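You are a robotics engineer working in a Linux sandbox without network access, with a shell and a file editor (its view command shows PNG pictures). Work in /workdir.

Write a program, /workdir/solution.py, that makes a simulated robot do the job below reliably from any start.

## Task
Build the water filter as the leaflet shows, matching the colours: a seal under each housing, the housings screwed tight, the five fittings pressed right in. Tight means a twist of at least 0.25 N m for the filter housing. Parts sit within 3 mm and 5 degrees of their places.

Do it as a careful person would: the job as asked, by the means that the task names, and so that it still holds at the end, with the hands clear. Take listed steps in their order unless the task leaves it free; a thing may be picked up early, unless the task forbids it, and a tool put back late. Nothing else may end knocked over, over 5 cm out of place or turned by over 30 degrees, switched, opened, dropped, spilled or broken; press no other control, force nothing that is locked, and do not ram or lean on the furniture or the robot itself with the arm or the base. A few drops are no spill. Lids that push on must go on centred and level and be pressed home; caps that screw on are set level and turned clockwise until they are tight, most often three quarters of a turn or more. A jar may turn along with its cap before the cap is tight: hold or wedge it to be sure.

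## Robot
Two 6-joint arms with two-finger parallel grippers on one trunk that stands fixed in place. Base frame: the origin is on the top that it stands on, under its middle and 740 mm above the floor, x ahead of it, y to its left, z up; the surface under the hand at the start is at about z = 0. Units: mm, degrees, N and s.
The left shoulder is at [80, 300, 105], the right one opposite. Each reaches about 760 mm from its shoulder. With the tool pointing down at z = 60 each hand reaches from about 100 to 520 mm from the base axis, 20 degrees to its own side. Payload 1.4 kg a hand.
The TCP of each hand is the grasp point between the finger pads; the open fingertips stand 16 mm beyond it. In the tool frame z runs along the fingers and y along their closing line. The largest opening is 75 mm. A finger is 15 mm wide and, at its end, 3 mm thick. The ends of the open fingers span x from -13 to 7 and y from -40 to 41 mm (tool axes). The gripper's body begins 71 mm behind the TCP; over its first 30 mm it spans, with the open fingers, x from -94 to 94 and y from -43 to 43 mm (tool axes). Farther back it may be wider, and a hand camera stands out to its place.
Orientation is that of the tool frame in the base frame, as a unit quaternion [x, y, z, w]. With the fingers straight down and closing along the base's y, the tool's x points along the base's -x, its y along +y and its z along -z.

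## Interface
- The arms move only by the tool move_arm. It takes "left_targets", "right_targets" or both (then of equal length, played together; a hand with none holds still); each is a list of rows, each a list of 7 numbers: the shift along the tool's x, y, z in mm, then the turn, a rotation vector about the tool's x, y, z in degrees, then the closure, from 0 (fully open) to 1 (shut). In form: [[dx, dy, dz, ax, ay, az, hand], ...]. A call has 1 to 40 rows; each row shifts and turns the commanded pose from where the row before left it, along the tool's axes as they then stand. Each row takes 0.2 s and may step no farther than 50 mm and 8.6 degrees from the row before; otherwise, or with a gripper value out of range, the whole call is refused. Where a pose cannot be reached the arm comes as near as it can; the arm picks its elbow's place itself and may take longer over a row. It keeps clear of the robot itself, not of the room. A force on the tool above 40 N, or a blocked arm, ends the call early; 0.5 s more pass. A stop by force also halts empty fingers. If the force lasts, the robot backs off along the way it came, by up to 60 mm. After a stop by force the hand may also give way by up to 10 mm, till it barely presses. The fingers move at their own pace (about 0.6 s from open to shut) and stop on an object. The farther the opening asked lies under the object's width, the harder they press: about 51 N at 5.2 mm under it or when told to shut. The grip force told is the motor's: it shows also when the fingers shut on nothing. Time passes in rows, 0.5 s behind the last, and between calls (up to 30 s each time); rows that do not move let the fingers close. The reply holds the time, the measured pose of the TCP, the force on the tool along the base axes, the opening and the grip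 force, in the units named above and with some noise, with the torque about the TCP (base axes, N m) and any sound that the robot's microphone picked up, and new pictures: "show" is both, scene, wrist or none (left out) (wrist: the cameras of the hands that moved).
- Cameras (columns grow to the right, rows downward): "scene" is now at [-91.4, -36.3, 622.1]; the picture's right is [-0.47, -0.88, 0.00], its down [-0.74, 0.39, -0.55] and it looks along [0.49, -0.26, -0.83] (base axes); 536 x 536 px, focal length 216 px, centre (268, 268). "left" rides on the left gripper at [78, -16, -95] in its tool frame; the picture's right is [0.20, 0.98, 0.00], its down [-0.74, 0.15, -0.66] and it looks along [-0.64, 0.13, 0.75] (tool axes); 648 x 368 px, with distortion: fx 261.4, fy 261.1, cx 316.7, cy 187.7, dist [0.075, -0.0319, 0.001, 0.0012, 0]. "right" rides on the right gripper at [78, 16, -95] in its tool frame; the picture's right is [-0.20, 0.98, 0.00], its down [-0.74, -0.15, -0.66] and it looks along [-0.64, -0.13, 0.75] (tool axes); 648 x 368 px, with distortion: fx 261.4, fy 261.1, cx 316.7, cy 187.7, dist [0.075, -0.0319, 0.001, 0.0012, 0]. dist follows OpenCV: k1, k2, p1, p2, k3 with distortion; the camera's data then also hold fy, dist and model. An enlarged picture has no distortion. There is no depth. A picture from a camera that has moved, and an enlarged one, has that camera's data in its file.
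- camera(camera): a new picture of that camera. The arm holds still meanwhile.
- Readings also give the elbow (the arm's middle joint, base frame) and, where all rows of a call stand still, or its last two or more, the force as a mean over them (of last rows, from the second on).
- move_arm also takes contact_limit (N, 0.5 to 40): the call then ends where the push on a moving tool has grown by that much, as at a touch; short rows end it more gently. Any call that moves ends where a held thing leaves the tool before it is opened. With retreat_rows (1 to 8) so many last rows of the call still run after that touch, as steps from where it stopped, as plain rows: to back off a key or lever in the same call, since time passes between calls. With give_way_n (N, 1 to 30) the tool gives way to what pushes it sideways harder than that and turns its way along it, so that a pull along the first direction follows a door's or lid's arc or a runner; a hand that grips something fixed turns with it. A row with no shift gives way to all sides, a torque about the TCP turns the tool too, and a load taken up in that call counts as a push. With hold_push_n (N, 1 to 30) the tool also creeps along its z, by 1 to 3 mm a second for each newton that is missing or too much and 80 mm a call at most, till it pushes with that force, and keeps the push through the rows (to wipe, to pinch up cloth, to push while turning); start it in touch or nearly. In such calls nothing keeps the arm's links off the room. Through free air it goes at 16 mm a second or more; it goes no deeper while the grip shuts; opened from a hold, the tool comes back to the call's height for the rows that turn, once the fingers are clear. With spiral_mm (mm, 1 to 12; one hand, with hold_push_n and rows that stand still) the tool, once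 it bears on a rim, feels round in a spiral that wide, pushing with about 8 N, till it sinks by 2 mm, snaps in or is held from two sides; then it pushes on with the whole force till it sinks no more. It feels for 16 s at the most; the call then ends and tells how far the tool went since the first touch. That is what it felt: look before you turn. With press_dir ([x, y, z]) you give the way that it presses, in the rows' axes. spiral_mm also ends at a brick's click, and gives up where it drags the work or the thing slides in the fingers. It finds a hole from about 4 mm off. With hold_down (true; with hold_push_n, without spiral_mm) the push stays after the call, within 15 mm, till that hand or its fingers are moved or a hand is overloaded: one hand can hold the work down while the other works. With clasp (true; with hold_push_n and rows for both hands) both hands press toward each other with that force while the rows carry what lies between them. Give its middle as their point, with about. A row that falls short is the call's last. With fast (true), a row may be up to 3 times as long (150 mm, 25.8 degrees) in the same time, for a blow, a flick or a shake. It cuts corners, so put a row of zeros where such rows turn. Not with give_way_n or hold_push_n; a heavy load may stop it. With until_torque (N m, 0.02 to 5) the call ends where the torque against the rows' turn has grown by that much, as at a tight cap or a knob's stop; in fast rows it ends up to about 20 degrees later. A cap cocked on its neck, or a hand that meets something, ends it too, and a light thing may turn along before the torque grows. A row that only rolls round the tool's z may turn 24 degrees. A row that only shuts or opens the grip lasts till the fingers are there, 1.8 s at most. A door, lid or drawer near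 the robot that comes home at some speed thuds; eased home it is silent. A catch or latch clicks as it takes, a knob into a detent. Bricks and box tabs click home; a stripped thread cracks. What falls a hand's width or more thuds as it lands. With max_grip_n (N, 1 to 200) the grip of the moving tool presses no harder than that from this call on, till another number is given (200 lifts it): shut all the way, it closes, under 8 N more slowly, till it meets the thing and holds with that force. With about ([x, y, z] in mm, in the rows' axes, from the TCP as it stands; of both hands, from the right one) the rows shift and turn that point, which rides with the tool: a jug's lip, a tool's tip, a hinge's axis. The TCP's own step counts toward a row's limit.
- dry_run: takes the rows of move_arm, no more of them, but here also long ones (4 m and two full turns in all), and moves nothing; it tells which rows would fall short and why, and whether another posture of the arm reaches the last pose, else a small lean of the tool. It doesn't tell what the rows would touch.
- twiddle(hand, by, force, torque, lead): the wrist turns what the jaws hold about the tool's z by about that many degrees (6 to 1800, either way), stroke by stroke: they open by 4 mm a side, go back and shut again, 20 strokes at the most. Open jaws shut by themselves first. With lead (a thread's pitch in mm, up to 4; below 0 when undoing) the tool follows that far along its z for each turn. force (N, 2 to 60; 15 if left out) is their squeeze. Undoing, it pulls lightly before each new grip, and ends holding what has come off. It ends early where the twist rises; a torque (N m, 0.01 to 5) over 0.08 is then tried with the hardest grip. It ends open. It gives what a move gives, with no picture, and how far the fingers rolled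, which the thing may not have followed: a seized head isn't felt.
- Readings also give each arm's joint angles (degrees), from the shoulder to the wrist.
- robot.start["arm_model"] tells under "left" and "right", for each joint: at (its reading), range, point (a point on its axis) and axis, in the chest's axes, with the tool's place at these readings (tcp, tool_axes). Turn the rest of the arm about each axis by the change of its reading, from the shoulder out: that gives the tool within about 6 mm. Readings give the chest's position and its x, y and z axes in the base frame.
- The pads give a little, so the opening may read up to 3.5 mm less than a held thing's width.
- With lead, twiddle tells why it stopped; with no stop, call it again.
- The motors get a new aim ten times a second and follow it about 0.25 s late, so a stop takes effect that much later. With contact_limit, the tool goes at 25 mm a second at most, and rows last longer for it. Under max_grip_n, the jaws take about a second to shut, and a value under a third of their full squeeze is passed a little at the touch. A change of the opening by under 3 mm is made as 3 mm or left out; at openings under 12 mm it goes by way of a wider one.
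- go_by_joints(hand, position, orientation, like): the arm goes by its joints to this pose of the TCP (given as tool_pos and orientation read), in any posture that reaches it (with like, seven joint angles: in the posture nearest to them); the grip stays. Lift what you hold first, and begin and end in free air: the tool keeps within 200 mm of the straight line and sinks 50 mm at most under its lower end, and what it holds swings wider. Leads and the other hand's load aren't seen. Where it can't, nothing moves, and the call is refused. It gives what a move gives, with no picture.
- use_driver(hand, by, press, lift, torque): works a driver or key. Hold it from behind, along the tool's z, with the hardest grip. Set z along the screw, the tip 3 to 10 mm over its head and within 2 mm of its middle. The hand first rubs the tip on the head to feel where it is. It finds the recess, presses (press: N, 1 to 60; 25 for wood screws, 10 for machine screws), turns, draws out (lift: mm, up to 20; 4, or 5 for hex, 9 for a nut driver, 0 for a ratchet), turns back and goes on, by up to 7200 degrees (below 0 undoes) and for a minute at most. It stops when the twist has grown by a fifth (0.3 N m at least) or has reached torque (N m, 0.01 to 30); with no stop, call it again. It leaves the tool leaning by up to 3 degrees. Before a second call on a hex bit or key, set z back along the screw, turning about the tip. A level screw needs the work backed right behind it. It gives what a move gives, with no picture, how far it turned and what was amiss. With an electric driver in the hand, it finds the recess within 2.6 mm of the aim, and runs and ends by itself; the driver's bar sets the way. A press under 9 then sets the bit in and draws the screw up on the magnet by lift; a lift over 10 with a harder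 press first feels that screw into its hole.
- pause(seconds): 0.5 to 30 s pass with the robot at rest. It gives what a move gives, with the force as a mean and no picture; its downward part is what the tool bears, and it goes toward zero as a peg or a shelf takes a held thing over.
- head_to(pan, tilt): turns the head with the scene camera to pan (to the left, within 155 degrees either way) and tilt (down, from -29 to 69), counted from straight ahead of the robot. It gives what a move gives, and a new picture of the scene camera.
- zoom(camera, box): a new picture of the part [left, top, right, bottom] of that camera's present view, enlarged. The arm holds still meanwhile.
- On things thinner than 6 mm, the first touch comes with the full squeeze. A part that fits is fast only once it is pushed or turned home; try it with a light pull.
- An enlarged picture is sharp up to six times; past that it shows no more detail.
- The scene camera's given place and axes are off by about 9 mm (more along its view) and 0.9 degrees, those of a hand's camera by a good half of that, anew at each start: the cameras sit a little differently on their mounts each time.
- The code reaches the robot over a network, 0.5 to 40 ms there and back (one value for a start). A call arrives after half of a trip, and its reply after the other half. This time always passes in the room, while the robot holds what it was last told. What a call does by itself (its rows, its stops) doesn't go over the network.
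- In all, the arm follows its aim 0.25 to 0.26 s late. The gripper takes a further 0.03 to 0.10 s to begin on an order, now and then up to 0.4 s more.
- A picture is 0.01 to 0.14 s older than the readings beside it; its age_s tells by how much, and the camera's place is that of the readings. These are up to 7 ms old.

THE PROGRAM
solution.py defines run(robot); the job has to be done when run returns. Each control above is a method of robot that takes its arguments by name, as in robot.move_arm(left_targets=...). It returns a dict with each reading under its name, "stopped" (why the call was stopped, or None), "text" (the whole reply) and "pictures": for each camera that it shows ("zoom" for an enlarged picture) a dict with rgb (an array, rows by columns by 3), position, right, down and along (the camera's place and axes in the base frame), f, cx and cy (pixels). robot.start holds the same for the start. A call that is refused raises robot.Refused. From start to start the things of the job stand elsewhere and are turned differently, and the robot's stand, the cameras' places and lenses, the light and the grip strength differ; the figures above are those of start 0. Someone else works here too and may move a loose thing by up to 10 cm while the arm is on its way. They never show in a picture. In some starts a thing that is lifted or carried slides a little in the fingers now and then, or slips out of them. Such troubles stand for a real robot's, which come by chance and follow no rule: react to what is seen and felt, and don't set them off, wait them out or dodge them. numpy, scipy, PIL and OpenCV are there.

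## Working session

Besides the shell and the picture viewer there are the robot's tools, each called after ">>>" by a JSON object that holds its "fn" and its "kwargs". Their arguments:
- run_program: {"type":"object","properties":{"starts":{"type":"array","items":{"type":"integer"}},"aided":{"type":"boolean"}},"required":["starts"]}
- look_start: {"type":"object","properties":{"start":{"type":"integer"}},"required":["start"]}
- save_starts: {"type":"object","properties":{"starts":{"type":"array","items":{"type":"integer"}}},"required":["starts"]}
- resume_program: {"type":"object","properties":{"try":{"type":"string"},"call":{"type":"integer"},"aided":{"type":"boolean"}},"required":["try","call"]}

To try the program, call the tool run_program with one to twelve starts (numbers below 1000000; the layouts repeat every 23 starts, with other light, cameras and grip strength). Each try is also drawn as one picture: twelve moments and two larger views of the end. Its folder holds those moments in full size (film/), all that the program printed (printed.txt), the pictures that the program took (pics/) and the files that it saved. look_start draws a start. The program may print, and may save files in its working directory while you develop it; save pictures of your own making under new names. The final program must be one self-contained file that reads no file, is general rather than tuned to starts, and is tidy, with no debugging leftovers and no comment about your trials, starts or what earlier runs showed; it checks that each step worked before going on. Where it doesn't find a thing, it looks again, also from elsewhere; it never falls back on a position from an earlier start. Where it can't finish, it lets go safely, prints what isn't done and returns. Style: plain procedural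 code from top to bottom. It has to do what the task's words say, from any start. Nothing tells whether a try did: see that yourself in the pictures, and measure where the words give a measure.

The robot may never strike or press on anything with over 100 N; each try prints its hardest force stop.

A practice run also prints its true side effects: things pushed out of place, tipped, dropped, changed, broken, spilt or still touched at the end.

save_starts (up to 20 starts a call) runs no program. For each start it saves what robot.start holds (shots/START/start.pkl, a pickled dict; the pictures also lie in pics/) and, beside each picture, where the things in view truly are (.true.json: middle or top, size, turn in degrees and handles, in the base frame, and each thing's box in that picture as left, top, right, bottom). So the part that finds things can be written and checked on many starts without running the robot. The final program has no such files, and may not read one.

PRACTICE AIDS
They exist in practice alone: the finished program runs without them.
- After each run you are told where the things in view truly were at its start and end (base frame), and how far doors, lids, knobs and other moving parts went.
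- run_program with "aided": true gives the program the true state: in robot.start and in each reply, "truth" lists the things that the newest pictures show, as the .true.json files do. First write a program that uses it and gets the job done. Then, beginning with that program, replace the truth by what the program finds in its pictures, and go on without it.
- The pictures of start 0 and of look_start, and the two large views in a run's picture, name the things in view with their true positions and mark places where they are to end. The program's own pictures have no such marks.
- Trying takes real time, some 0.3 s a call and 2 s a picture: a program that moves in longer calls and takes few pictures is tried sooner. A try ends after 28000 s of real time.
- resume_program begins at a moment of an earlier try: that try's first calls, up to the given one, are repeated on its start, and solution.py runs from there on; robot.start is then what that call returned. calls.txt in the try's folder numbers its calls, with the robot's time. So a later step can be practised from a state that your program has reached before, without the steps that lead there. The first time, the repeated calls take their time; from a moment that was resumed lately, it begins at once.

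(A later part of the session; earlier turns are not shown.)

```bash
cd /workdir; cat dev/M.py; cat dev/debug.py; cat dev/resume.py; cat dev/ed.py; cat build.py; cat dev/reseen.py; cat dev/tr.sh; ls dev runs | head -150
```

```text
import sys,zlib,traceback,glob,pickle,time,json;sys.path.insert(0,'/workdir')
for _f in sorted(glob.glob('/workdir/src/*.py')): exec(compile(open(_f).read(),_f,'exec'))
from mont import mont
np.set_printoptions(precision=2,suppress=True,linewidth=200)
def runlog(d): return pickle.load(open(d+'/log.pkl','rb'))
def runpic(d,L,i,cam):
    p=dict(L[i][2]['pictures'][cam]);f=f'{d}/pics/{i:03d}_{cam}.png';p['rgb']=cv2.imread(f)[...,::-1].copy();return p
def old_survey(d):
    L=runlog(d);sc=runpic(d,L,2,'scene');n=[i for i,l in enumerate(L) if l[0]=='camera'][0]
    big=cv2.resize(sc['rgb'],None,fx=4,fy=4,interpolation=cv2.INTER_CUBIC)
    for i in range(3,n):
        u,v=L[i][1]['box'][:2];t=runpic(d,L,i,'zoom')['rgb'];o=big[4*v:4*v+536,4*u:4*u+536];o[:]=np.clip(t*(o.mean((0,1))/t.mean((0,1))),0,255)
    b=np.array([L[i][1]['box'] for i in range(3,n)])*4;u,v=b[:,:2].min(0);U,V=b[:,2:].max(0)
    return dict(sc,rgb=big[v:V,u:U].copy(),f=sc['f']*4,cx=sc['cx']*4-u,cy=sc['cy']*4-v),L[n][2]['truth']
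SURV=sorted(glob.glob('/workdir/runs/00[89]_start*'))
KIND={'filter base':'base','seal ring':'seal','sediment cartridge':'yellow','carbon cartridge':'black','resin cartridge':'orange','filter housing':'housing','inlet elbow':'elbow','pressure gauge':'gauge','drain bung':'bung','tap knob':'knob','swan spout':'spout'}
def show(p,g=1.4): return np.clip(p['image'][...,::-1]*g,0,255).astype(np.uint8)
def paint(im,p,m,Tc,col=(0,255,255),z=1,screens=()):
    c=outline(m,Tc,p,600)
    for u in (pixel(p,apply(Tc,c['points']))+.5)*z-.5: cv2.circle(im,tuple(np.round(u).astype(int).tolist()),1 if z>1 else 0,col,-1)
def crop(p,m,Tc,n=260,screens=(),pad=1.4):
    uv=pixel(p,apply(Tc,m['faces'].reshape(-1,3)));w=min(np.ptp(uv,axis=0).max()*pad,700);c=(uv.min(0)+uv.max(0))/2;z=n/w
    A=np.array([[z,0,n/2-z*c[0]],[0,z,n/2-z*c[1]]]);im=cv2.warpAffine(show(p),A,(n,n),flags=cv2.INTER_CUBIC)
    for u in pixel(p,apply(Tc,outline(m,Tc,p,150)['points'])): cv2.circle(im,tuple(np.round(A@np.r_[u,1]).astype(int).tolist()),1,(0,255,255),-1)
    return im
PAL=np.array([(150,120,90),(255,255,255),(0,0,0),(0,0,220),(0,130,255),(0,230,230),(90,150,190),(0,170,0),(255,50,0),(255,200,120)],np.uint8)
def load(path):
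    vars(now).update(pickle.loads(zlib.decompress(open(path,'rb').read())));now.log=[];now.notes=[]
def looks_of(run):
    d=glob.glob(f'/workdir/runs/{run}*')[0];log,notes=pickle.load(open(d+'/log.pkl','rb'))
    looks=[n for n in notes if n[0]=='look'];files=sorted(glob.glob(d+'/pics/*_right.png')+glob.glob(d+'/pics/*_left.png'),key=lambda f:int(f.split('/')[-1].split('_')[0]))[-len(looks):]
    for n,fn in zip(looks,files):
        p=picture(dict(n[8],rgb=cv2.imread(fn)[...,::-1].copy()));p['screens'].append(screen(p,apply(inv(n[4]),hand_faces(n[5]))));p['pose']=n[3];p['n']=n[2];p['note']=n
        yield p
def sheet(ims,k):
    ims=list(ims);ims+=[ims[0]*0]*(-len(ims)%k);cv2.imwrite('/tmp/a.png',np.vstack([np.hstack(ims[i:i+k]) for i in range(0,len(ims),k)]))
def checkpoint(name=''): pass
def states(d): return sorted(glob.glob(d+'/state_*.pkl'),key=lambda f:int(f.split('_')[-1][:-4]))
def state_before(d,n):
    fs=states(d);ok=[f for f in fs if int(f.split('_')[-1][:-4])<=n];load(ok[-1] if ok else fs[0]);return (ok or fs)[-1 if ok else 0]
def at(run,n):
    d=glob.glob('/workdir/runs/'+run+'*')[0];f=state_before(d,n)
    log,notes=pickle.load(open(d+'/log.pkl','rb'))
    for l in log[max(0,n-40):n]:
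        if l: take_readings(l[2])
    for t in now.things: vars(t).setdefault('doubtful',False)
    for a in now.arms.values(): vars(a).setdefault('width',a.opening)
    vars(now).setdefault('failures',[]);now.log=[None]*n
    return f
def prepared_n(run):
    d=glob.glob('/workdir/runs/'+run+'*')[0]
    return [int(l.split()[1]) for l in open(d+'/trace.txt') if l.startswith('==') and 'prepared' in l][0]
def at_clean(run,n):
    """the state before call n, with the room map as it was when the job was prepared"""
    at(run,prepared_n(run));map_room(now.scene);keep={k:getattr(now,k) for k in ('fields','unseen','wall','scene')}
    f=at(run,n);vars(now).update(keep);now.failures=[]
    for t in now.things: t.trouble=dict.fromkeys(SIDE,0)
    return f
def last_fit(run,n,kind):
    d=glob.glob('/workdir/runs/'+run+'*')[0];log,notes=pickle.load(open(d+'/log.pkl','rb'))
    f=[x for x in notes if x[0]=='fit' and x[2]==kind and x[1]<=n][-1];l=[x for x in notes if x[0]=='look' and x[2]==f[1]][0]
    return l[3]@f[3]
def tell(plan): 
    print('   plan',plan and (round(plan.cost,1),plan.hand,'relay'*(plan.place is not None),'odd'*plan.grasp.odd,inv(plan.grasp.tool)[:3,2],inv(plan.grasp.tool)[:3,3]))
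def mounted_till(run,kind):
    """the prepared state with everything before this kind mounted; gives its seat"""
    at_clean(run,prepared_n(run));plan_job()
    for seat in now.seats:
        if seat.kind==kind: return seat
        loose=[t for t in things_of(seat.kind) if not t.seat]
        th=loose[0] if loose else SimpleNamespace(kind=seat.kind,trouble=dict.fromkeys(SIDE,0),doubtful=False)
        if not loose: now.things.append(th)
        th.seat=seat;seat.thing=th;th.pose=now.base@seat.pose@shift(0,0,5*(seat.kind=='housing'))
ALL=[d.split('/')[-1] for d in sorted(glob.glob('/workdir/runs/04[35]_*')) if any('prepared' in l for l in open(d+'/trace.txt'))]
def angle_between(a, b): return np.arccos(np.clip((a * b).sum(-1), -1, 1))


import pickle, time, traceback, zlib
cv2.setNumThreads(1)
np.set_printoptions(precision=1, suppress=True, linewidth=200)


def angle_between(a, b):
    return np.arccos(np.clip((a * b).sum(-1), -1, 1))


def state():
    d = {k: v for k, v in vars(now).items() if k not in ('robot', 'log', 'notes')}
    if 'scene' in d:
        d['scene'] = {k: v for k, v in d['scene'].items() if k not in ('image', 'screens', 'known')}
    return zlib.compress(pickle.dumps(d), 1)


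def checkpoint(name=''):
    n = len(now.log)
    open(f'state_{n}.pkl', 'wb').write(state())
    print('==', n, name, 'cpu %.0f' % time.process_time(), 't %.0f' % max([l[2].get('time_s', 0) for l in now.log if l] + [0]), flush=True)


def dump():
    pickle.dump((now.log, now.notes), open('log.pkl', 'wb'))


def restore(robot, path):
    vars(now).update(pickle.loads(zlib.decompress(open(path, 'rb').read())))
    now.robot, now.notes = robot, []
    vars(now).setdefault('stale', False), vars(now).setdefault('failures', []), vars(now).setdefault('goal', ('right', np.eye(4)))
    [vars(t).setdefault('doubtful', t.kind == 'housing' and not t.seat and t.pose is not None) for t in now.things], [vars(a).setdefault('width', a.opening) for a in now.arms.values()]
    for seat in now.seats:
        vars(seat).update(vars(seat_for(seat.kind, seat.colour)), **{k: v for k, v in vars(seat).items() if k in ('thing', 'snapped', 'turned', 'hand', 'sits', 'tight')})
    now.log = [None] * int(path.split('_')[-1][:-4])
    take_readings(robot.start)


def quietly(job):
    """Sends the debug prints to trace.txt and shows only the setbacks."""
    import sys
    out, sys.stdout = sys.stdout, open('trace.txt', 'w', buffering=1)
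    try:
        job()
    except BaseException:
        print('CRASH', ' | '.join(l.strip() for l in traceback.format_exc().splitlines() if not set(l) <= set(' ~^'))[-600:])
    finally:
        sys.stdout = out
        dump()
        lines = [l for l in open('trace.txt') if l.startswith(('Setback', 'Not done', 'CRASH'))]
        print(''.join([l[9:] for l in lines if l.startswith('Setback')][:6] + [l for l in lines if l.startswith('Not')][:1] + [l for l in lines if l.startswith('CRASH')]), 'calls', len(now.log), 'cpu %.0f' % time.process_time())


if 'run' in globals():
    real_run = run

    def run(robot):
        quietly(lambda: real_run(robot))
# usage: resume.py RUNFOLDER CALL [step] : builds a solution.py that goes on from a checkpoint
import sys,os,glob
d=glob.glob('/workdir/runs/'+sys.argv[1]+'*')[0] if not os.path.isdir('/workdir/runs/'+sys.argv[1]) else '/workdir/runs/'+sys.argv[1]
n=sys.argv[2];count=int(sys.argv[3]) if len(sys.argv)>3 else 99
open('/tmp/r.py','w').write(f'''
def go(robot):
    restore(robot,'{d}/state_{n}.pkl')
    del now.seats[{count}:]
    {sys.argv[4] if len(sys.argv)>4 else 'pass'}
    attempt(build)
    for seat in now.seats: print('Not done:',seat.kind)
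    for hand in SIDE: attempt(park, hand)
def run(robot):
    quietly(lambda: go(robot))
''')
os.system('cd /workdir && python build.py /tmp/r.py')
print(os.path.basename(d),n)
import glob as _g
def _p(f): return _g.glob('/workdir/src/'+f+'*')[0]
def sub(f,a,b,n=1):
    s=open(_p(f)).read();assert s.count(a)==1 or (n==0 and a in s),(f,s.count(a),a);open(_p(f),'w').write(s.replace(a,b))
def redef(f,name,text):
    import re
    s=open(_p(f)).read();m=re.search(r'^def '+name+r'\(.*?(?=^\n\n\S|\Z)',s,re.S|re.M);assert m,name
    open(_p(f),'w').write(s[:m.start()]+text.strip('\n')+'\n'+s[m.end():])
import sys,glob
final='--final' in sys.argv
extra=[a for a in sys.argv[1:] if not a.startswith('--')]
src=''.join(open(f).read() for f in sorted(glob.glob('/workdir/src/*.py')))
if final:
    src=''.join(l for l in src.splitlines(True) if not l.rstrip().endswith('#dbg'))
else:
    src=src.replace('import cv2\n','import os\nos.environ["OMP_NUM_THREADS"]=os.environ["OPENBLAS_NUM_THREADS"]="1"\nimport cv2\n',1)+open('/workdir/dev/debug.py').read()
for f in extra: src+='\n'+open(f).read()
open('/workdir/solution.py','w').write(src)
compile(src,'solution.py','exec');print(len(src.splitlines()),'lines')
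# re-runs the candidates for a kind on recorded pictures: reseen.py RUN:kind:n,n ...
exec(open('/workdir/dev/M.py').read());cv2.setNumThreads(1)
ims=[]
for a in sys.argv[1:]:
    run,kind,ns=a.split(':');ns=[int(n) for n in ns.split(',')]
    d=glob.glob(f'/workdir/runs/{run}*')[0];log,notes=pickle.load(open(d+'/log.pkl','rb'))
    looks=[n for n in notes if n[0]=='look'];files=sorted(glob.glob(d+'/pics/*_right.png')+glob.glob(d+'/pics/*_left.png'),key=lambda f:int(f.split('/')[-1].split('_')[0]))[-len(looks):]
    for want in ns:
        n,fn=min(zip(looks,files),key=lambda x:abs(x[0][2]-want));at_clean(run,n[2])
        p=picture(dict(n[8],rgb=cv2.imread(fn)[...,::-1].copy()));p['pose']=n[3];faces=apply(inv(n[4]),hand_faces(n[5]));p['screens'].append(screen(p,faces))
        for uv in pixel(p, faces[faces[..., 2].min(1) > 5]): cv2.fillConvexPoly(p['known'], np.round(uv).astype(np.int32), 1)
        p['known'] &= p['label'] == COLOURS.index('black')
        now.things=[t for t in now.things if t.pose is not None and (t.kind!=kind or t.seat)]
        for t in now.things: account_for(p,t.kind,t.pose)
        account_for(p,'base',now.base);now.hints=[(kind,n[3][:3,3]*[1,1,0],110)];t0=time.time();txt='';allf=[]
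        for fits in candidates(kind,p,n[3][:3,3],420):
            fits=[f for f in best_first(fits) if plausible(kind,f[1])];allf+=fits
            txt+=' | '+' '.join('%.2f'%s+str(apply(T,SHAPES[kind]['centre']).round().astype(int))+'%.2f'%T[2,2] for s,T in fits[:2])
        print(run[-2:],n[2],'%.1fs'%(time.time()-t0),txt.replace('  ',' '))
        if allf:
            s,T=best_first(allf)[0];im=crop(p,SHAPES[kind],inv(p['pose'])@T,240,pad=2);cv2.putText(im,f'{run[-2:]}:{n[2]} {s:.2f}',(5,20),0,.6,(0,0,255),2);ims.append(im)
if ims: sheet(ims,min(len(ims),7))
#!/bin/bash
# usage: tr.sh RUN from to [regex to drop]
awk -v a=$2 -v b=$3 '{ if ($1!="Setback:" && match($0,/ [0-9]+ /)) { n=substr($0,RSTART+1,RLENGTH-2)+0 } if (n>=a && n<=b) print }' /workdir/runs/$1*/trace.txt | grep -vE "^   at [0-9]+ \[.[a-z]|^  turn|^== .* held|${4:-XXXX}" | cut -c1-150 | sed 's/  */ /g'
dev:
L.py
M.py
W.py
armfit.py
ba.py
base0.py
crops.py
debug.py
ed.py
fake.py
fitbase.py
fitparts.py
fitparts2.py
fits.py
k0.py
kin0.py
l.py
land.py
leant.py
lying.py
names.py
p1.py
p2.py
p3.py
parts0.py
pick.py
replay.py
reseen.py
resume.py
room.py
s1.py
s2.py
s3.py
s4.py
s5.py
scan.py
spoutpics.pkl
stiff.py
stops.py
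sum.py
surv.pkl
t10.py
t11.py
t12.py
t3.py
top.py
tr.sh
truth.py
vis0.py
x_fit.py
x_probe.py
zoomfit.py

runs:
002_start1
004_start1
005_start1
006_start1
007_start1
008_start0
008_start13
008_start2
008_start4
009_start1
009_start10
009_start12
009_start14
009_start17
009_start19
009_start20
009_start22
009_start3
009_start8
010_start13
011_start0
011_start1
011_start13
012_start1
013_start1
014_start1
015_start1
016_start1
017_start1
018_start1
019_start1
020_start1
021_start1
022_start1
023_start1
024_start1
025_start1
026_start1
027_start1
027_start14
027_start22
027_start7
028_start7
029_start14
029_start15
029_start18
029_start22
029_start7
029_start9
030_start15
030_start22
030_start9
031_start22
032_start22
033_start22
034_start22
035_start22
036_start0
036_start13
036_start17
037_start22
038_start22
039_start22
040_start22
041_start22
042_start22
043_start23
043_start24
043_start25
043_start26
043_start27
043_start28
043_start29
043_start30
043_start31
043_start32
043_start33
043_start34
044_start26
045_start35
045_start36
045_start37
045_start38
045_start39
045_start40
045_start41
045_start42
045_start43
045_start44
045_start45
045_start46
```

```bash
cd /workdir; cat dev/land.py | head -30; python dev/land.py spout | cut -c1-220; dev/tr.sh 045_start46 700 1500 'review|travel|drift' | grep -n -A40 'PLAN.*spout' | head -70
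```

```text
import glob,re,sys
import numpy as np
for kind in sys.argv[1:]:
  for d in sorted(glob.glob('/workdir/runs/04[35]*')):
    L=open(d+'/trace.txt').read().split('\n');on=False;out=[]
    for i,l in enumerate(L):
        if l.startswith('SEAT'): on=l.split()[2]==kind; out+=['|S%s'%l.split()[1]]*on
        if on and l.startswith('  off'):
            v=[np.array(x.split(),float) for x in re.findall(r'\[([^\]]*)\]',l)]
            if v[1][2]<17.5 and v[3][2]>4: out.append('(%.1f %.1f %.1f f%.0f)'%(*v[1],v[3][2]))
        if on and l.startswith('  push') and 'True' in l: out.append('snap')
        if on and l.startswith('  measured'): out.append('m'+l.split('[')[1].split()[2]);on=False
    if out: print(d[-2:],' '.join(out)[:330])
23 |S868 (2.5 -0.8 4.0 f14) snap m-0.6
25 |S907 (0.5 1.5 4.6 f11) snap m-2.1
26 |S782 (1.6 2.0 10.3 f16) (-0.2 2.2 13.5 f17) (-0.4 2.9 14.1 f19) (-1.7 4.1 14.2 f19) (-1.4 3.1 14.0 f19) (0.1 2.3 13.7 f19) (-0.8 3.6 13.9 f20) (-0.5 1.3 13.7 f20) (0.4 2.6 13.3 f19) (-1.9 2.5 13.9 f19) (-1.3 4.2 13.8
27 |S833 |S839
35 |S793 (-1.1 -1.1 3.9 f14) snap m0.7
36 |S930 (0.6 0.3 4.8 f14) snap m0.4
38 |S1099 (-1.1 -1.3 4.2 f14) snap m0.1
39 |S852 (-1.4 1.8 4.1 f14) snap m-0.5
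40 |S905 |S912 (3.2 0.1 11.9 f18) (-2.9 -0.1 13.6 f19) (5.6 3.3 12.7 f18) (-1.0 0.6 11.3 f19) (0.4 -0.2 11.1 f18) (-3.5 -2.2 11.3 f18) (3.0 0.9 10.7 f15) m5.2
41 |S778 (-0.1 -1.4 4.6 f13) snap m-1.6
42 |S1044 (-0.1 1.1 4.2 f12) snap m0.
44 |S715 (0.3 -0.4 5.2 f12) snap m-0.6
45 |S749 (-0.4 3.8 3.2 f14) snap m-0.4
46 |S752 (0.8 -0.5 6.6 f14) snap m0.5
17:PLAN 741 spout 14.7 right [ 278. -556.5 34.5] [ 0.3 0. -1. ] [-14.5 0. 57.1] [-26.3 0. -9.5]
18- seen 744 spout 0.64 0.57 [ 279.1 -558.9 36.2] [ 1.1 -2.4 1.7] [-0. 0. 1.]
19- at 747 [-1.1 -0.1 -0.6] [ 3.1 -1.2 0.3]
20- grip 748 8.2 9.4 [-0.3 -0.2 -0.6] [ 4.2 -1.4 0.1]
21- held 751 0.71 [ 0.2 -0.1 1. ] 0.6 8.2
22- drawn 751 4.5 0.56 [ 281.1 -560.6 7.3]
23- held 752 0.70 [0.1 0. 0.2] 0.3 8.2
24-SEAT 752 spout 14.3 165
25- held 754 0.72 [ 0.3 0.1 -0.1] 0.3 8.2
26- off 754 base 0.52 [ 0.5 0.7 -0.4] [-0.4 2. 27.4] [0.6 0.1] [-0.2 -1.1 -1.2]
27- held 756 0.77 [ 0.1 0. -0.2] 0.2 8.2
28- off 756 base 0.53 [ 0.3 -0.1 -0. ] [-0.1 1.7 22.5] [0.4 0.2] [ 1.1 -1.8 0.9]
29- held 761 0.74 [ 0.2 0. -0. ] 0.2 8.2
30- off 761 base 0.48 [-0.9 -0.3 -0.8] [ 0.8 -0.5 6.6] [0. 0.3] [-1.6 -1. 14. ]
31- push 762 16 False [-0.5 0. -2.6] [ 0.1 -0.6 20.6]
32- push 763 20 False [-0.9 -2.4 -1.3] [-2. -2.4 20.6]
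33- push 764 25 True [-2.3 -3.1 2.5] [-1.4 -2.3 23.4]
34- measured 768 0.53 base 0.51 [ -0.1 0.2 0.5 0.7 -0.6 163.7]
35-== 768 mounted spout cpu 147 t 1575
36- measured 769 0.55 base 0.51 [ -0.1 0.2 0.5 0.5 -0.5 163.7]
37-STROKE 769 10.0 right [ 0.3 0. -1. ] [-14.5 0. 57.1] [ 0. -48.4]
38- measured 780 0.61 base 0.78 [ 0.3 -0.3 -2.4 -1.4 1. 157.7]
39-STROKE 780 9.4 right [ 0.3 0. -1. ] [-14.5 -0. 57.1] [ 0. -59.4]
40- measured 789 0.37 base 0.67 [ -0.4 0.2 0.9 1.5 -0.1 144.4]
41- measured 793 0.49 base 0.72 [ 0.2 -0.5 1.4 -0.9 1.5 156.4]
42-STROKE 793 10.5 right [ 0.3 0. -1. ] [-14.5 -0. 57.1] [ 0. -49.1]
43- measured 802 0.63 base 0.85 [ 0.1 -0. -0.2 -0.5 -0.2 145.9]
44-STROKE 802 10.4 right [ 0.5 0. -0.9] [-14.5 -0. 33.1] [ 0. -39.1]
45- measured 812 0.57 base 0.82 [ 0. -0.2 5.5 -0. 0.5 107.3]
46-STROKE 812 9.8 right [ 0.6 0. -0.8] [-18.6 0. 30.2] [ 0. -29.4]
47- measured 821 0.52 base 0.83 [ 0.2 -0.3 1. -0.7 -0.2 80.2]
48-STROKE 821 7.4 right [ 0.6 0. -0.8] [-18.6 -0. 30.2] [ 0. -35.8]
49- measured 831 0.66 base 0.80 [ 0.3 -0.2 2.1 -0.7 -0.6 46.4]
50-STROKE 831 11.5 right [-0.2 0. -1. ] [ 17.4 0. 101.5] [ 0. -46.6]
51- measured 843 0.59 base 0.58 [ 0. -0.2 0.9 -0.4 0.2 6.8]
52-STROKE 843 3.2 right [ 0.8 0. -0.6] [-22.2 0. 26.6] [ 0. -6.8]
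53- measured 853 0.55 base 0.74 [ 0.2 -0.4 1.3 -1. -0.7 1.8]
54-== 853 done spout cpu 162 t 1807
55-PLAN 854 knob 22.4 right [ 159.9 -306.3 15. ] relay odd [-0.8 0.5 0.1] [ 20.5 -15.9 16.6] [ 0 0 -40]
56- seen 856 knob 0.97 0.98 [ 159.9 -307.1 15.8] [-0. -0.8 0.8] [ 1. -0.1 -0. ]
57- at 859 [ 0.4 -0.4 -0.1] [-0.1 1.3 1.6]
```

```bash
cd /workdir; dev/tr.sh 045_start43 0 2000 'review|travel|drift|held|off|  at |grip|push|measured|STROKE|SEAT|ends|mounted' | grep -A28 'PLAN.*bung' | head -60; cat dev/sum.py; ls runs/045_start43
```

```text
PLAN 620 bung 18.1 right [ 599.4 -440.7 10. ] relay odd [ 0.3 -0.9 -0.4] [-17.5 18. 24.8] [ 0 0 -40]
 seen 623 bung -0.13 0.00 [ 604.7 -437.6 10. ] [5.3 3.1 0. ] [-1. 0.1 0. ]
 seen 625 bung 0.53 0.84 [ 658.7 -413.3 9.9] [59.3 27.4 -0.1] [-0.9 -0.1 0.3]
PLAN 626 bung 21.8 right [ 658.7 -413.3 9.9] relay odd [ 0.3 -0.4 -0.9] [-1.9 8.9 36. ] [ 0 0 -40]
 seen 629 bung 0.21 0.41 [ 660.8 -408. 10. ] [2. 5.3 0.1] [-0.9 -0.1 0.3]
 seen 631 bung 0.65 0.84 [ 658.6 -411.5 10. ] [-0.2 1.8 0.1] [-0.9 -0.1 0.3]
PLAN 632 bung 24.3 right [ 658.6 -411.5 10. ] relay odd [ 0.3 -0.4 -0.9] [-0.9 7.6 35.8] [ 0 0 -40]
 seen 635 bung 0.06 0.16 [ 660.2 -409.2 10. ] [1.6 2.4 0. ] [-0.9 -0.1 0.3]
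 seen 637 bung 0.72 0.79 [ 659.2 -412.1 9.9] [ 0.7 -0.6 -0.1] [-0.9 -0.3 0.3]
PLAN 638 bung 25.0 right [ 659.2 -412.1 9.9] relay odd [ 0. -0.5 -0.9] [ 0.7 9.4 36.9] [ 0 0 -40]
 seen 641 bung -0.01 0.02 [ 659.1 -406.9 9.8] [-0.2 5.2 -0. ] [-0.9 -0.3 0.3]
 seen 643 bung 0.52 0.78 [ 658.1 -411.5 9.9] [-1.1 0.6 0. ] [-0.9 -0.1 0.3]
PLAN 644 bung 22.9 right [ 658.1 -411.5 9.9] relay odd [ 0.2 -0.4 -0.9] [ 0.1 7. 37.2] [ 0 0 -40]
 seen 646 bung -0.05 0.01 [ 658.6 -407.6 9.9] [ 0.5 3.8 -0. ] [-0.9 -0.1 0.3]
 seen 648 bung 0.83 0.90 [ 659.5 -413.6 10. ] [ 1.4 -2.1 0.1] [-0.9 -0.2 0.3]
PLAN 649 bung 23.4 right [ 659.5 -413.6 10. ] relay odd [ 0.2 -0.5 -0.8] [-2. 11.3 36.1] [ 0 0 -40]
 seen 651 bung 0.10 0.30 [ 661.1 -408.1 10. ] [ 1.6 5.5 -0. ] [-0.9 -0.2 0.3]
 seen 653 bung 0.80 0.90 [ 659.4 -411.7 10.1] [-0.1 1.9 0.1] [-0.9 -0.2 0.3]
Setback: the bung does not keep still
PLAN 654 bung 22.1 right [ 659.4 -411.7 10.1] relay odd [ 0.2 -0.5 -0.8] [-2.7 13.2 36.2] [ 0 0 -40]
 seen 656 bung 0.08 0.22 [ 661.2 -408.4 10. ] [ 1.8 3.3 -0. ] [-0.9 -0.2 0.3]
 seen 658 bung 0.72 0.84 [ 661. -410.4 10.2] [1.6 1.3 0.1] [-0.9 -0.2 0.3]
PLAN 659 bung 24.4 right [ 661. -410.4 10.2] relay odd [ 0.2 -0.4 -0.9] [ 1.1 9.4 37. ] [ 0 0 -40]
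 seen 662 bung 0.09 0.28 [ 661.1 -407.2 10.1] [ 0.1 3.2 -0.1] [-0.9 -0.2 0.3]
 seen 664 bung 0.74 0.80 [ 658.6 -411.4 10.2] [-2.3 -1. 0.1] [-0.9 -0.2 0.3]
PLAN 665 bung 22.2 right [ 658.6 -411.4 10.2] relay odd [ 0.2 -0.5 -0.8] [-0.9 13. 36.3] [ 0 0 -40]
 seen 668 bung -0.02 0.02 [ 659.7 -407.5 10.2] [ 1.1 3.9 -0. ] [-0.9 -0.2 0.3]
 seen 670 bung 0.80 0.82 [ 658.2 -410.7 10.2] [-0.4 0.7 -0.1] [-0.9 -0.2 0.3]
Setback: the fingers missed the bung
PLAN 680 bung 26.8 right [ 658.2 -410.7 10.2] relay odd [ 0.2 -0.5 -0.9] [ 1.6 12.7 37.1] [ 0 0 -40]
 seen 682 bung -0.12 0.00 [ 659.2 -411. 10.2] [ 1. -0.3 -0. ] [-0.9 -0.2 0.3]
 seen 684 bung 0.68 0.83 [ 657. -410.2 10.2] [-1.2 0.5 0. ] [-0.9 -0.3 0.3]
Setback: the fingers missed the bung
PLAN 694 bung 30.9 right [ 657. -410.2 10.2] relay odd [ 0. -0.2 -1. ] [ 3.4 5.6 42.2] [ 0 0 -40]
 seen 698 bung -0.08 0.07 [ 648.1 -414. 10.1] [-8.9 -3.8 -0.1] [-0.9 -0.3 0.3]
 seen 700 bung 0.57 0.75 [ 655.9 -407.6 10.3] [-1.1 2.6 0.1] [-0.9 -0.3 0.3]
PLAN 701 bung 32.1 right [ 655.9 -407.6 10.3] relay odd [-0. -0.2 -1. ] [ 6. 3.5 42.9] [ 0 0 -40]
 seen 703 bung 0.07 0.10 [ 651.7 -399.9 10.1] [-4.2 7.7 -0.2] [-0.9 -0.2 0.3]
 seen 705 bung 0.72 0.82 [ 660.4 -409.4 10. ] [ 4.5 -1.8 -0.3] [-0.9 -0.4 0. ]
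PLAN 706 bung 36.7 right [ 660.4 -409.4 10. ] relay odd [ 0.6 -0.2 -0.7] [-17.7 7.3 35.2] [ 0 0 -40]
 seen 708 bung 0.38 0.67 [ 660.7 -407.7 9.9] [ 0.2 1.8 -0.1] [-0.9 -0.4 0. ]
 seen 710 bung 0.68 0.89 [ 665.8 -408.3 9.9] [ 5.3 1.1 -0.2] [-0.8 -0.5 0.3]
PLAN 711 bung 41.5 right [ 665.8 -408.3 9.9] relay odd [ 0.3 -0.3 -0.9] [-8.3 13.3 35.7] [ 0 0 -40]
 seen 714 bung 0.51 0.81 [ 663.8 -407. 9.8] [-1.9 1.3 -0.1] [-0.9 -0.4 0. ]
 seen 716 bung 0.64 0.80 [ 666.2 -406.5 9.9] [0.4 1.8 0.1] [-0.8 -0.6 -0. ]
PLAN 717 bung 65.4 right [ 666.2 -406.5 9.9] relay odd [-0.2 -0.6 -0.8] [ 3.3 10. 41.8] [ 0 0 -40]
 seen 720 bung -0.12 0.00 [ 663.6 -409.7 10. ] [-2.5 -3.2 0. ] [-0.9 -0.4 0. ]
 seen 722 bung 0.72 0.83 [ 663.8 -406.7 9.8] [-2.4 -0.2 -0.2] [-1. -0.3 -0. ]
PLAN 723 bung 43.7 right [ 663.8 -406.7 9.8] relay odd [ 0.7 -0. -0.7] [-19.5 4.6 35.4] [ 0 0 -40]
 seen 726 bung 0.55 0.73 [ 663.7 -407.8 9.6] [-0.1 -1.1 -0.2] [-0.9 -0.4 0. ]
 seen 728 bung 0.64 0.84 [ 667.2 -407.2 9.8] [ 3.3 -0.5 0. ] [-0.9 -0.4 -0. ]
Setback: the bung does not keep still
PLAN 729 bung 40.6 right [ 667.2 -407.2 9.8] relay odd [ 0.6 -0.2 -0.8] [-17.9 6.9 36.6] [ 0 0 -40]
 seen 731 bung 0.50 0.64 [ 657.1 -409.3 9.6] [-10.1 -2.1 -0.2] [-0.9 -0.3 -0. ]
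 seen 733 bung 0.68 0.81 [ 666.5 -405.4 9.7] [-0.7 1.8 -0.1] [-0.8 -0.5 -0. ]
PLAN 734 bung 43.8 right [ 666.5 -405.4 9.7] relay odd [ 0.6 -0.3 -0.7] [-18.7 11.1 36.9] [ 0 0 -40]
 seen 736 bung 0.52 0.77 [ 662.2 -407. 9.5] [-4.3 -1.6 -0.2] [-0.9 -0.4 -0. ]
 seen 738 bung 0.61 0.86 [ 665.2 -406.4 9.5] [-1.3 -0.9 -0.2] [-0.9 -0.5 -0. ]
PLAN 739 bung 43.0 right [ 665.2 -406.4 9.5] relay odd [ 0.7 -0.3 -0.7] [-19.3 11. 35.6] [ 0 0 -40]
 seen 743 bung 0.59 0.83 [ 670. -407.3 9.7] [ 4.8 -1. 0.2] [-0.9 -0.4 0. ]
# usage: sum.py RUN : the setbacks of each try in short
import sys,glob,re
for d in sorted(glob.glob(f'/workdir/runs/{sys.argv[1]}*')):
    L=open(d+'/trace.txt').read().split('\n');out=[];last=None
    for i,l in enumerate(L):
        if l.startswith('Setback'):
            t=l[9:].replace('the ','');n=L[i+1].split()[1]
            if 'brought in anew' in t: continue
            t=re.sub(r'in row \d+ \(\w+ hand\): ','',t)
            if t==last: out[-1]+='+'
            else: out.append(f'{n} {t}')
            last=t
        elif l.startswith('==') and 'done' in l: out.append('['+l.split()[3][:3]+l.split()[1]+']');last=None
        elif l.startswith('CRASH'): out.append(l)
    print(d.split('_')[-1],'; '.join(out).replace(']; [',' '),'\n')
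calls.txt
film
film.png
log.pkl
pics
printed.txt
solution.py
state_101.pkl
state_111.pkl
state_120.pkl
state_130.pkl
state_140.pkl
state_151.pkl
state_162.pkl
state_174.pkl
state_184.pkl
state_196.pkl
state_209.pkl
state_241.pkl
state_331.pkl
state_375.pkl
state_393.pkl
state_483.pkl
state_515.pkl
state_528.pkl
state_619.pkl
state_71.pkl
state_82.pkl
state_92.pkl
trace.txt
```

```bash
cd /workdir; dev/tr.sh 045_start43 0 623 'review|travel|drift|held|off|  at |grip|push|measured|STROKE|SEAT|ends|mounted' | grep -E 'bung|search' | head -30; python dev/zoomfit.py 200 045_start43:648,653,658 2>&1 | tail -3; cp /tmp/a.png /tmp/b.png
```

```text
 found bung 0.82 [ 600.8 -439.9 10. ] [-1. 0.2 0. ]
 search 49 right ['elbow', 'gauge'] [ 309.6 -459.5 8. ] 71 of 502
 search 54 left ['gauge'] [283.7 151.9 8. ] 65 of 421
 search 57 left ['gauge'] [ 160. -268.1 8. ] 46 of 365
 search 59 left ['gauge'] [ 410.1 -155.3 8. ] 48 of 377
 search 61 right ['gauge'] [ 476.9 -372.2 8. ] 38 of 449
 search 64 right ['gauge'] [301. -42.4 10.9] 25 of 416
 search 66 left ['gauge'] [143. 122.3 8. ] 18 of 398
 search 69 left ['gauge'] [356.4 146.7 8.1] 28 of 429
PLAN 620 bung 18.1 right [ 599.4 -440.7 10. ] relay odd [ 0.3 -0.9 -0.4] [-17.5 18. 24.8] [ 0 0 -40]
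 seen 623 bung -0.13 0.00 [ 604.7 -437.6 10. ] [5.3 3.1 0. ] [-1. 0.1 0. ]
```

View /tmp/b.png

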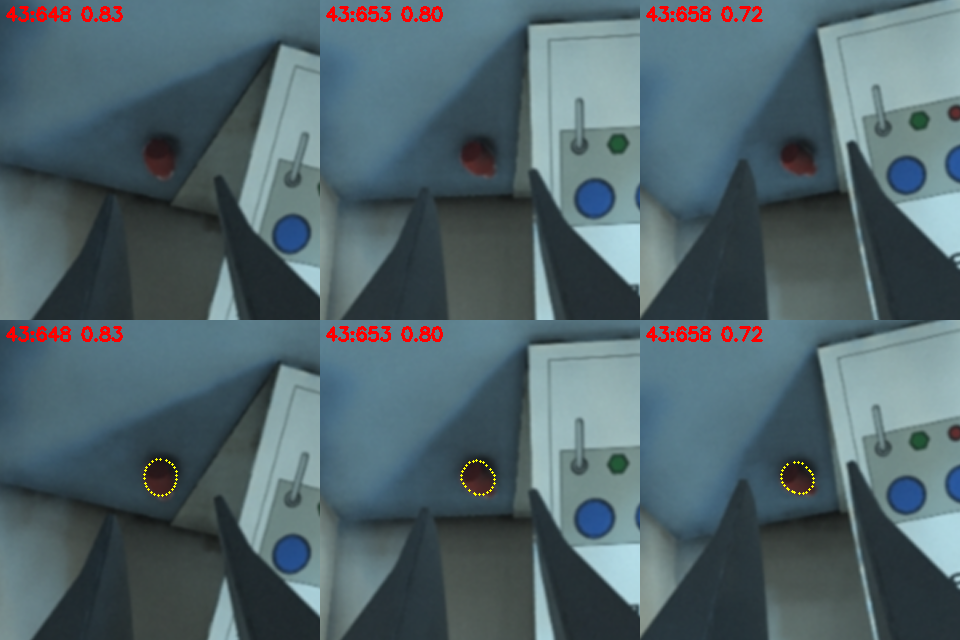

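```bash
cd /workdir; cat dev/pick.py; python dev/zoomfit.py 260 045_start43:629,641,651,682 2>&1 | tail -3; cp /tmp/a.png /tmp/b.png; dev/tr.sh 045_start43 664 694 'review' | head -40
```

```text
# usage: pick.py RUN:n,n RUN:n ... : hand pictures with fits from several runs
exec(open('/workdir/dev/M.py').read())
ims=[]
for a in sys.argv[1:]:
    run,ns=a.split(':');ns=[int(n) for n in ns.split(',')]
    d=glob.glob(f'/workdir/runs/{run}*')[0];log,notes=pickle.load(open(d+'/log.pkl','rb'))
    looks=[n for n in notes if n[0]=='look'];files=sorted(glob.glob(d+'/pics/*_right.png')+glob.glob(d+'/pics/*_left.png'),key=lambda f:int(f.split('/')[-1].split('_')[0]))[-len(looks):]
    for want in ns:
        n,fn=min(zip(looks,files),key=lambda x:abs(x[0][2]-want))
        h,i=n[1:3];p=picture(dict(n[8],rgb=cv2.imread(fn)[...,::-1].copy()))
        p['screens'].append(screen(p,apply(inv(n[4]),hand_faces(n[5]))))
        im=show(p,1.25);txt=f'{run[-2:]}:{i}'
        for f in notes:
            if f[0]=='fit' and f[1]==i: paint(im,p,SHAPES[f[2]],f[3],(0,255,0) if f[2]=='base' else (0,255,255));txt+=f' {f[2]} {f[4]:.2f}'
        cv2.putText(im,txt,(5,20),0,.6,(0,0,255),2);ims.append(im)
sheet(ims,2 if len(ims)<5 else 3)
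 seen 664 bung 0.74 0.80 [ 658.6 -411.4 10.2] [-2.3 -1. 0.1] [-0.9 -0.2 0.3]
PLAN 665 bung 22.2 right [ 658.6 -411.4 10.2] relay odd [ 0.2 -0.5 -0.8] [-0.9 13. 36.3] [ 0 0 -40]
 seen 668 bung -0.02 0.02 [ 659.7 -407.5 10.2] [ 1.1 3.9 -0. ] [-0.9 -0.2 0.3]
 seen 670 bung 0.80 0.82 [ 658.2 -410.7 10.2] [-0.4 0.7 -0.1] [-0.9 -0.2 0.3]
 at 675 [ 1.5 -1.2 0.6] [-5.8 2. 0.1]
 grip 676 0.0 19.052235557171187 [-1.8 4. 0.6] [-3.5 0.8 0.1]
Setback: the fingers missed the bung
PLAN 680 bung 26.8 right [ 658.2 -410.7 10.2] relay odd [ 0.2 -0.5 -0.9] [ 1.6 12.7 37.1] [ 0 0 -40]
 seen 682 bung -0.12 0.00 [ 659.2 -411. 10.2] [ 1. -0.3 -0. ] [-0.9 -0.2 0.3]
 seen 684 bung 0.68 0.83 [ 657. -410.2 10.2] [-1.2 0.5 0. ] [-0.9 -0.3 0.3]
 at 689 [-1.4 1.4 0.3] [-6. 1.4 -0.7]
 grip 690 0.0 19.22418877927936 [-1.7 1.8 0.9] [-5.9 1. -0.4]
Setback: the fingers missed the bung
PLAN 694 bung 30.9 right [ 657. -410.2 10.2] relay odd [ 0. -0.2 -1. ] [ 3.4 5.6 42.2] [ 0 0 -40]
```

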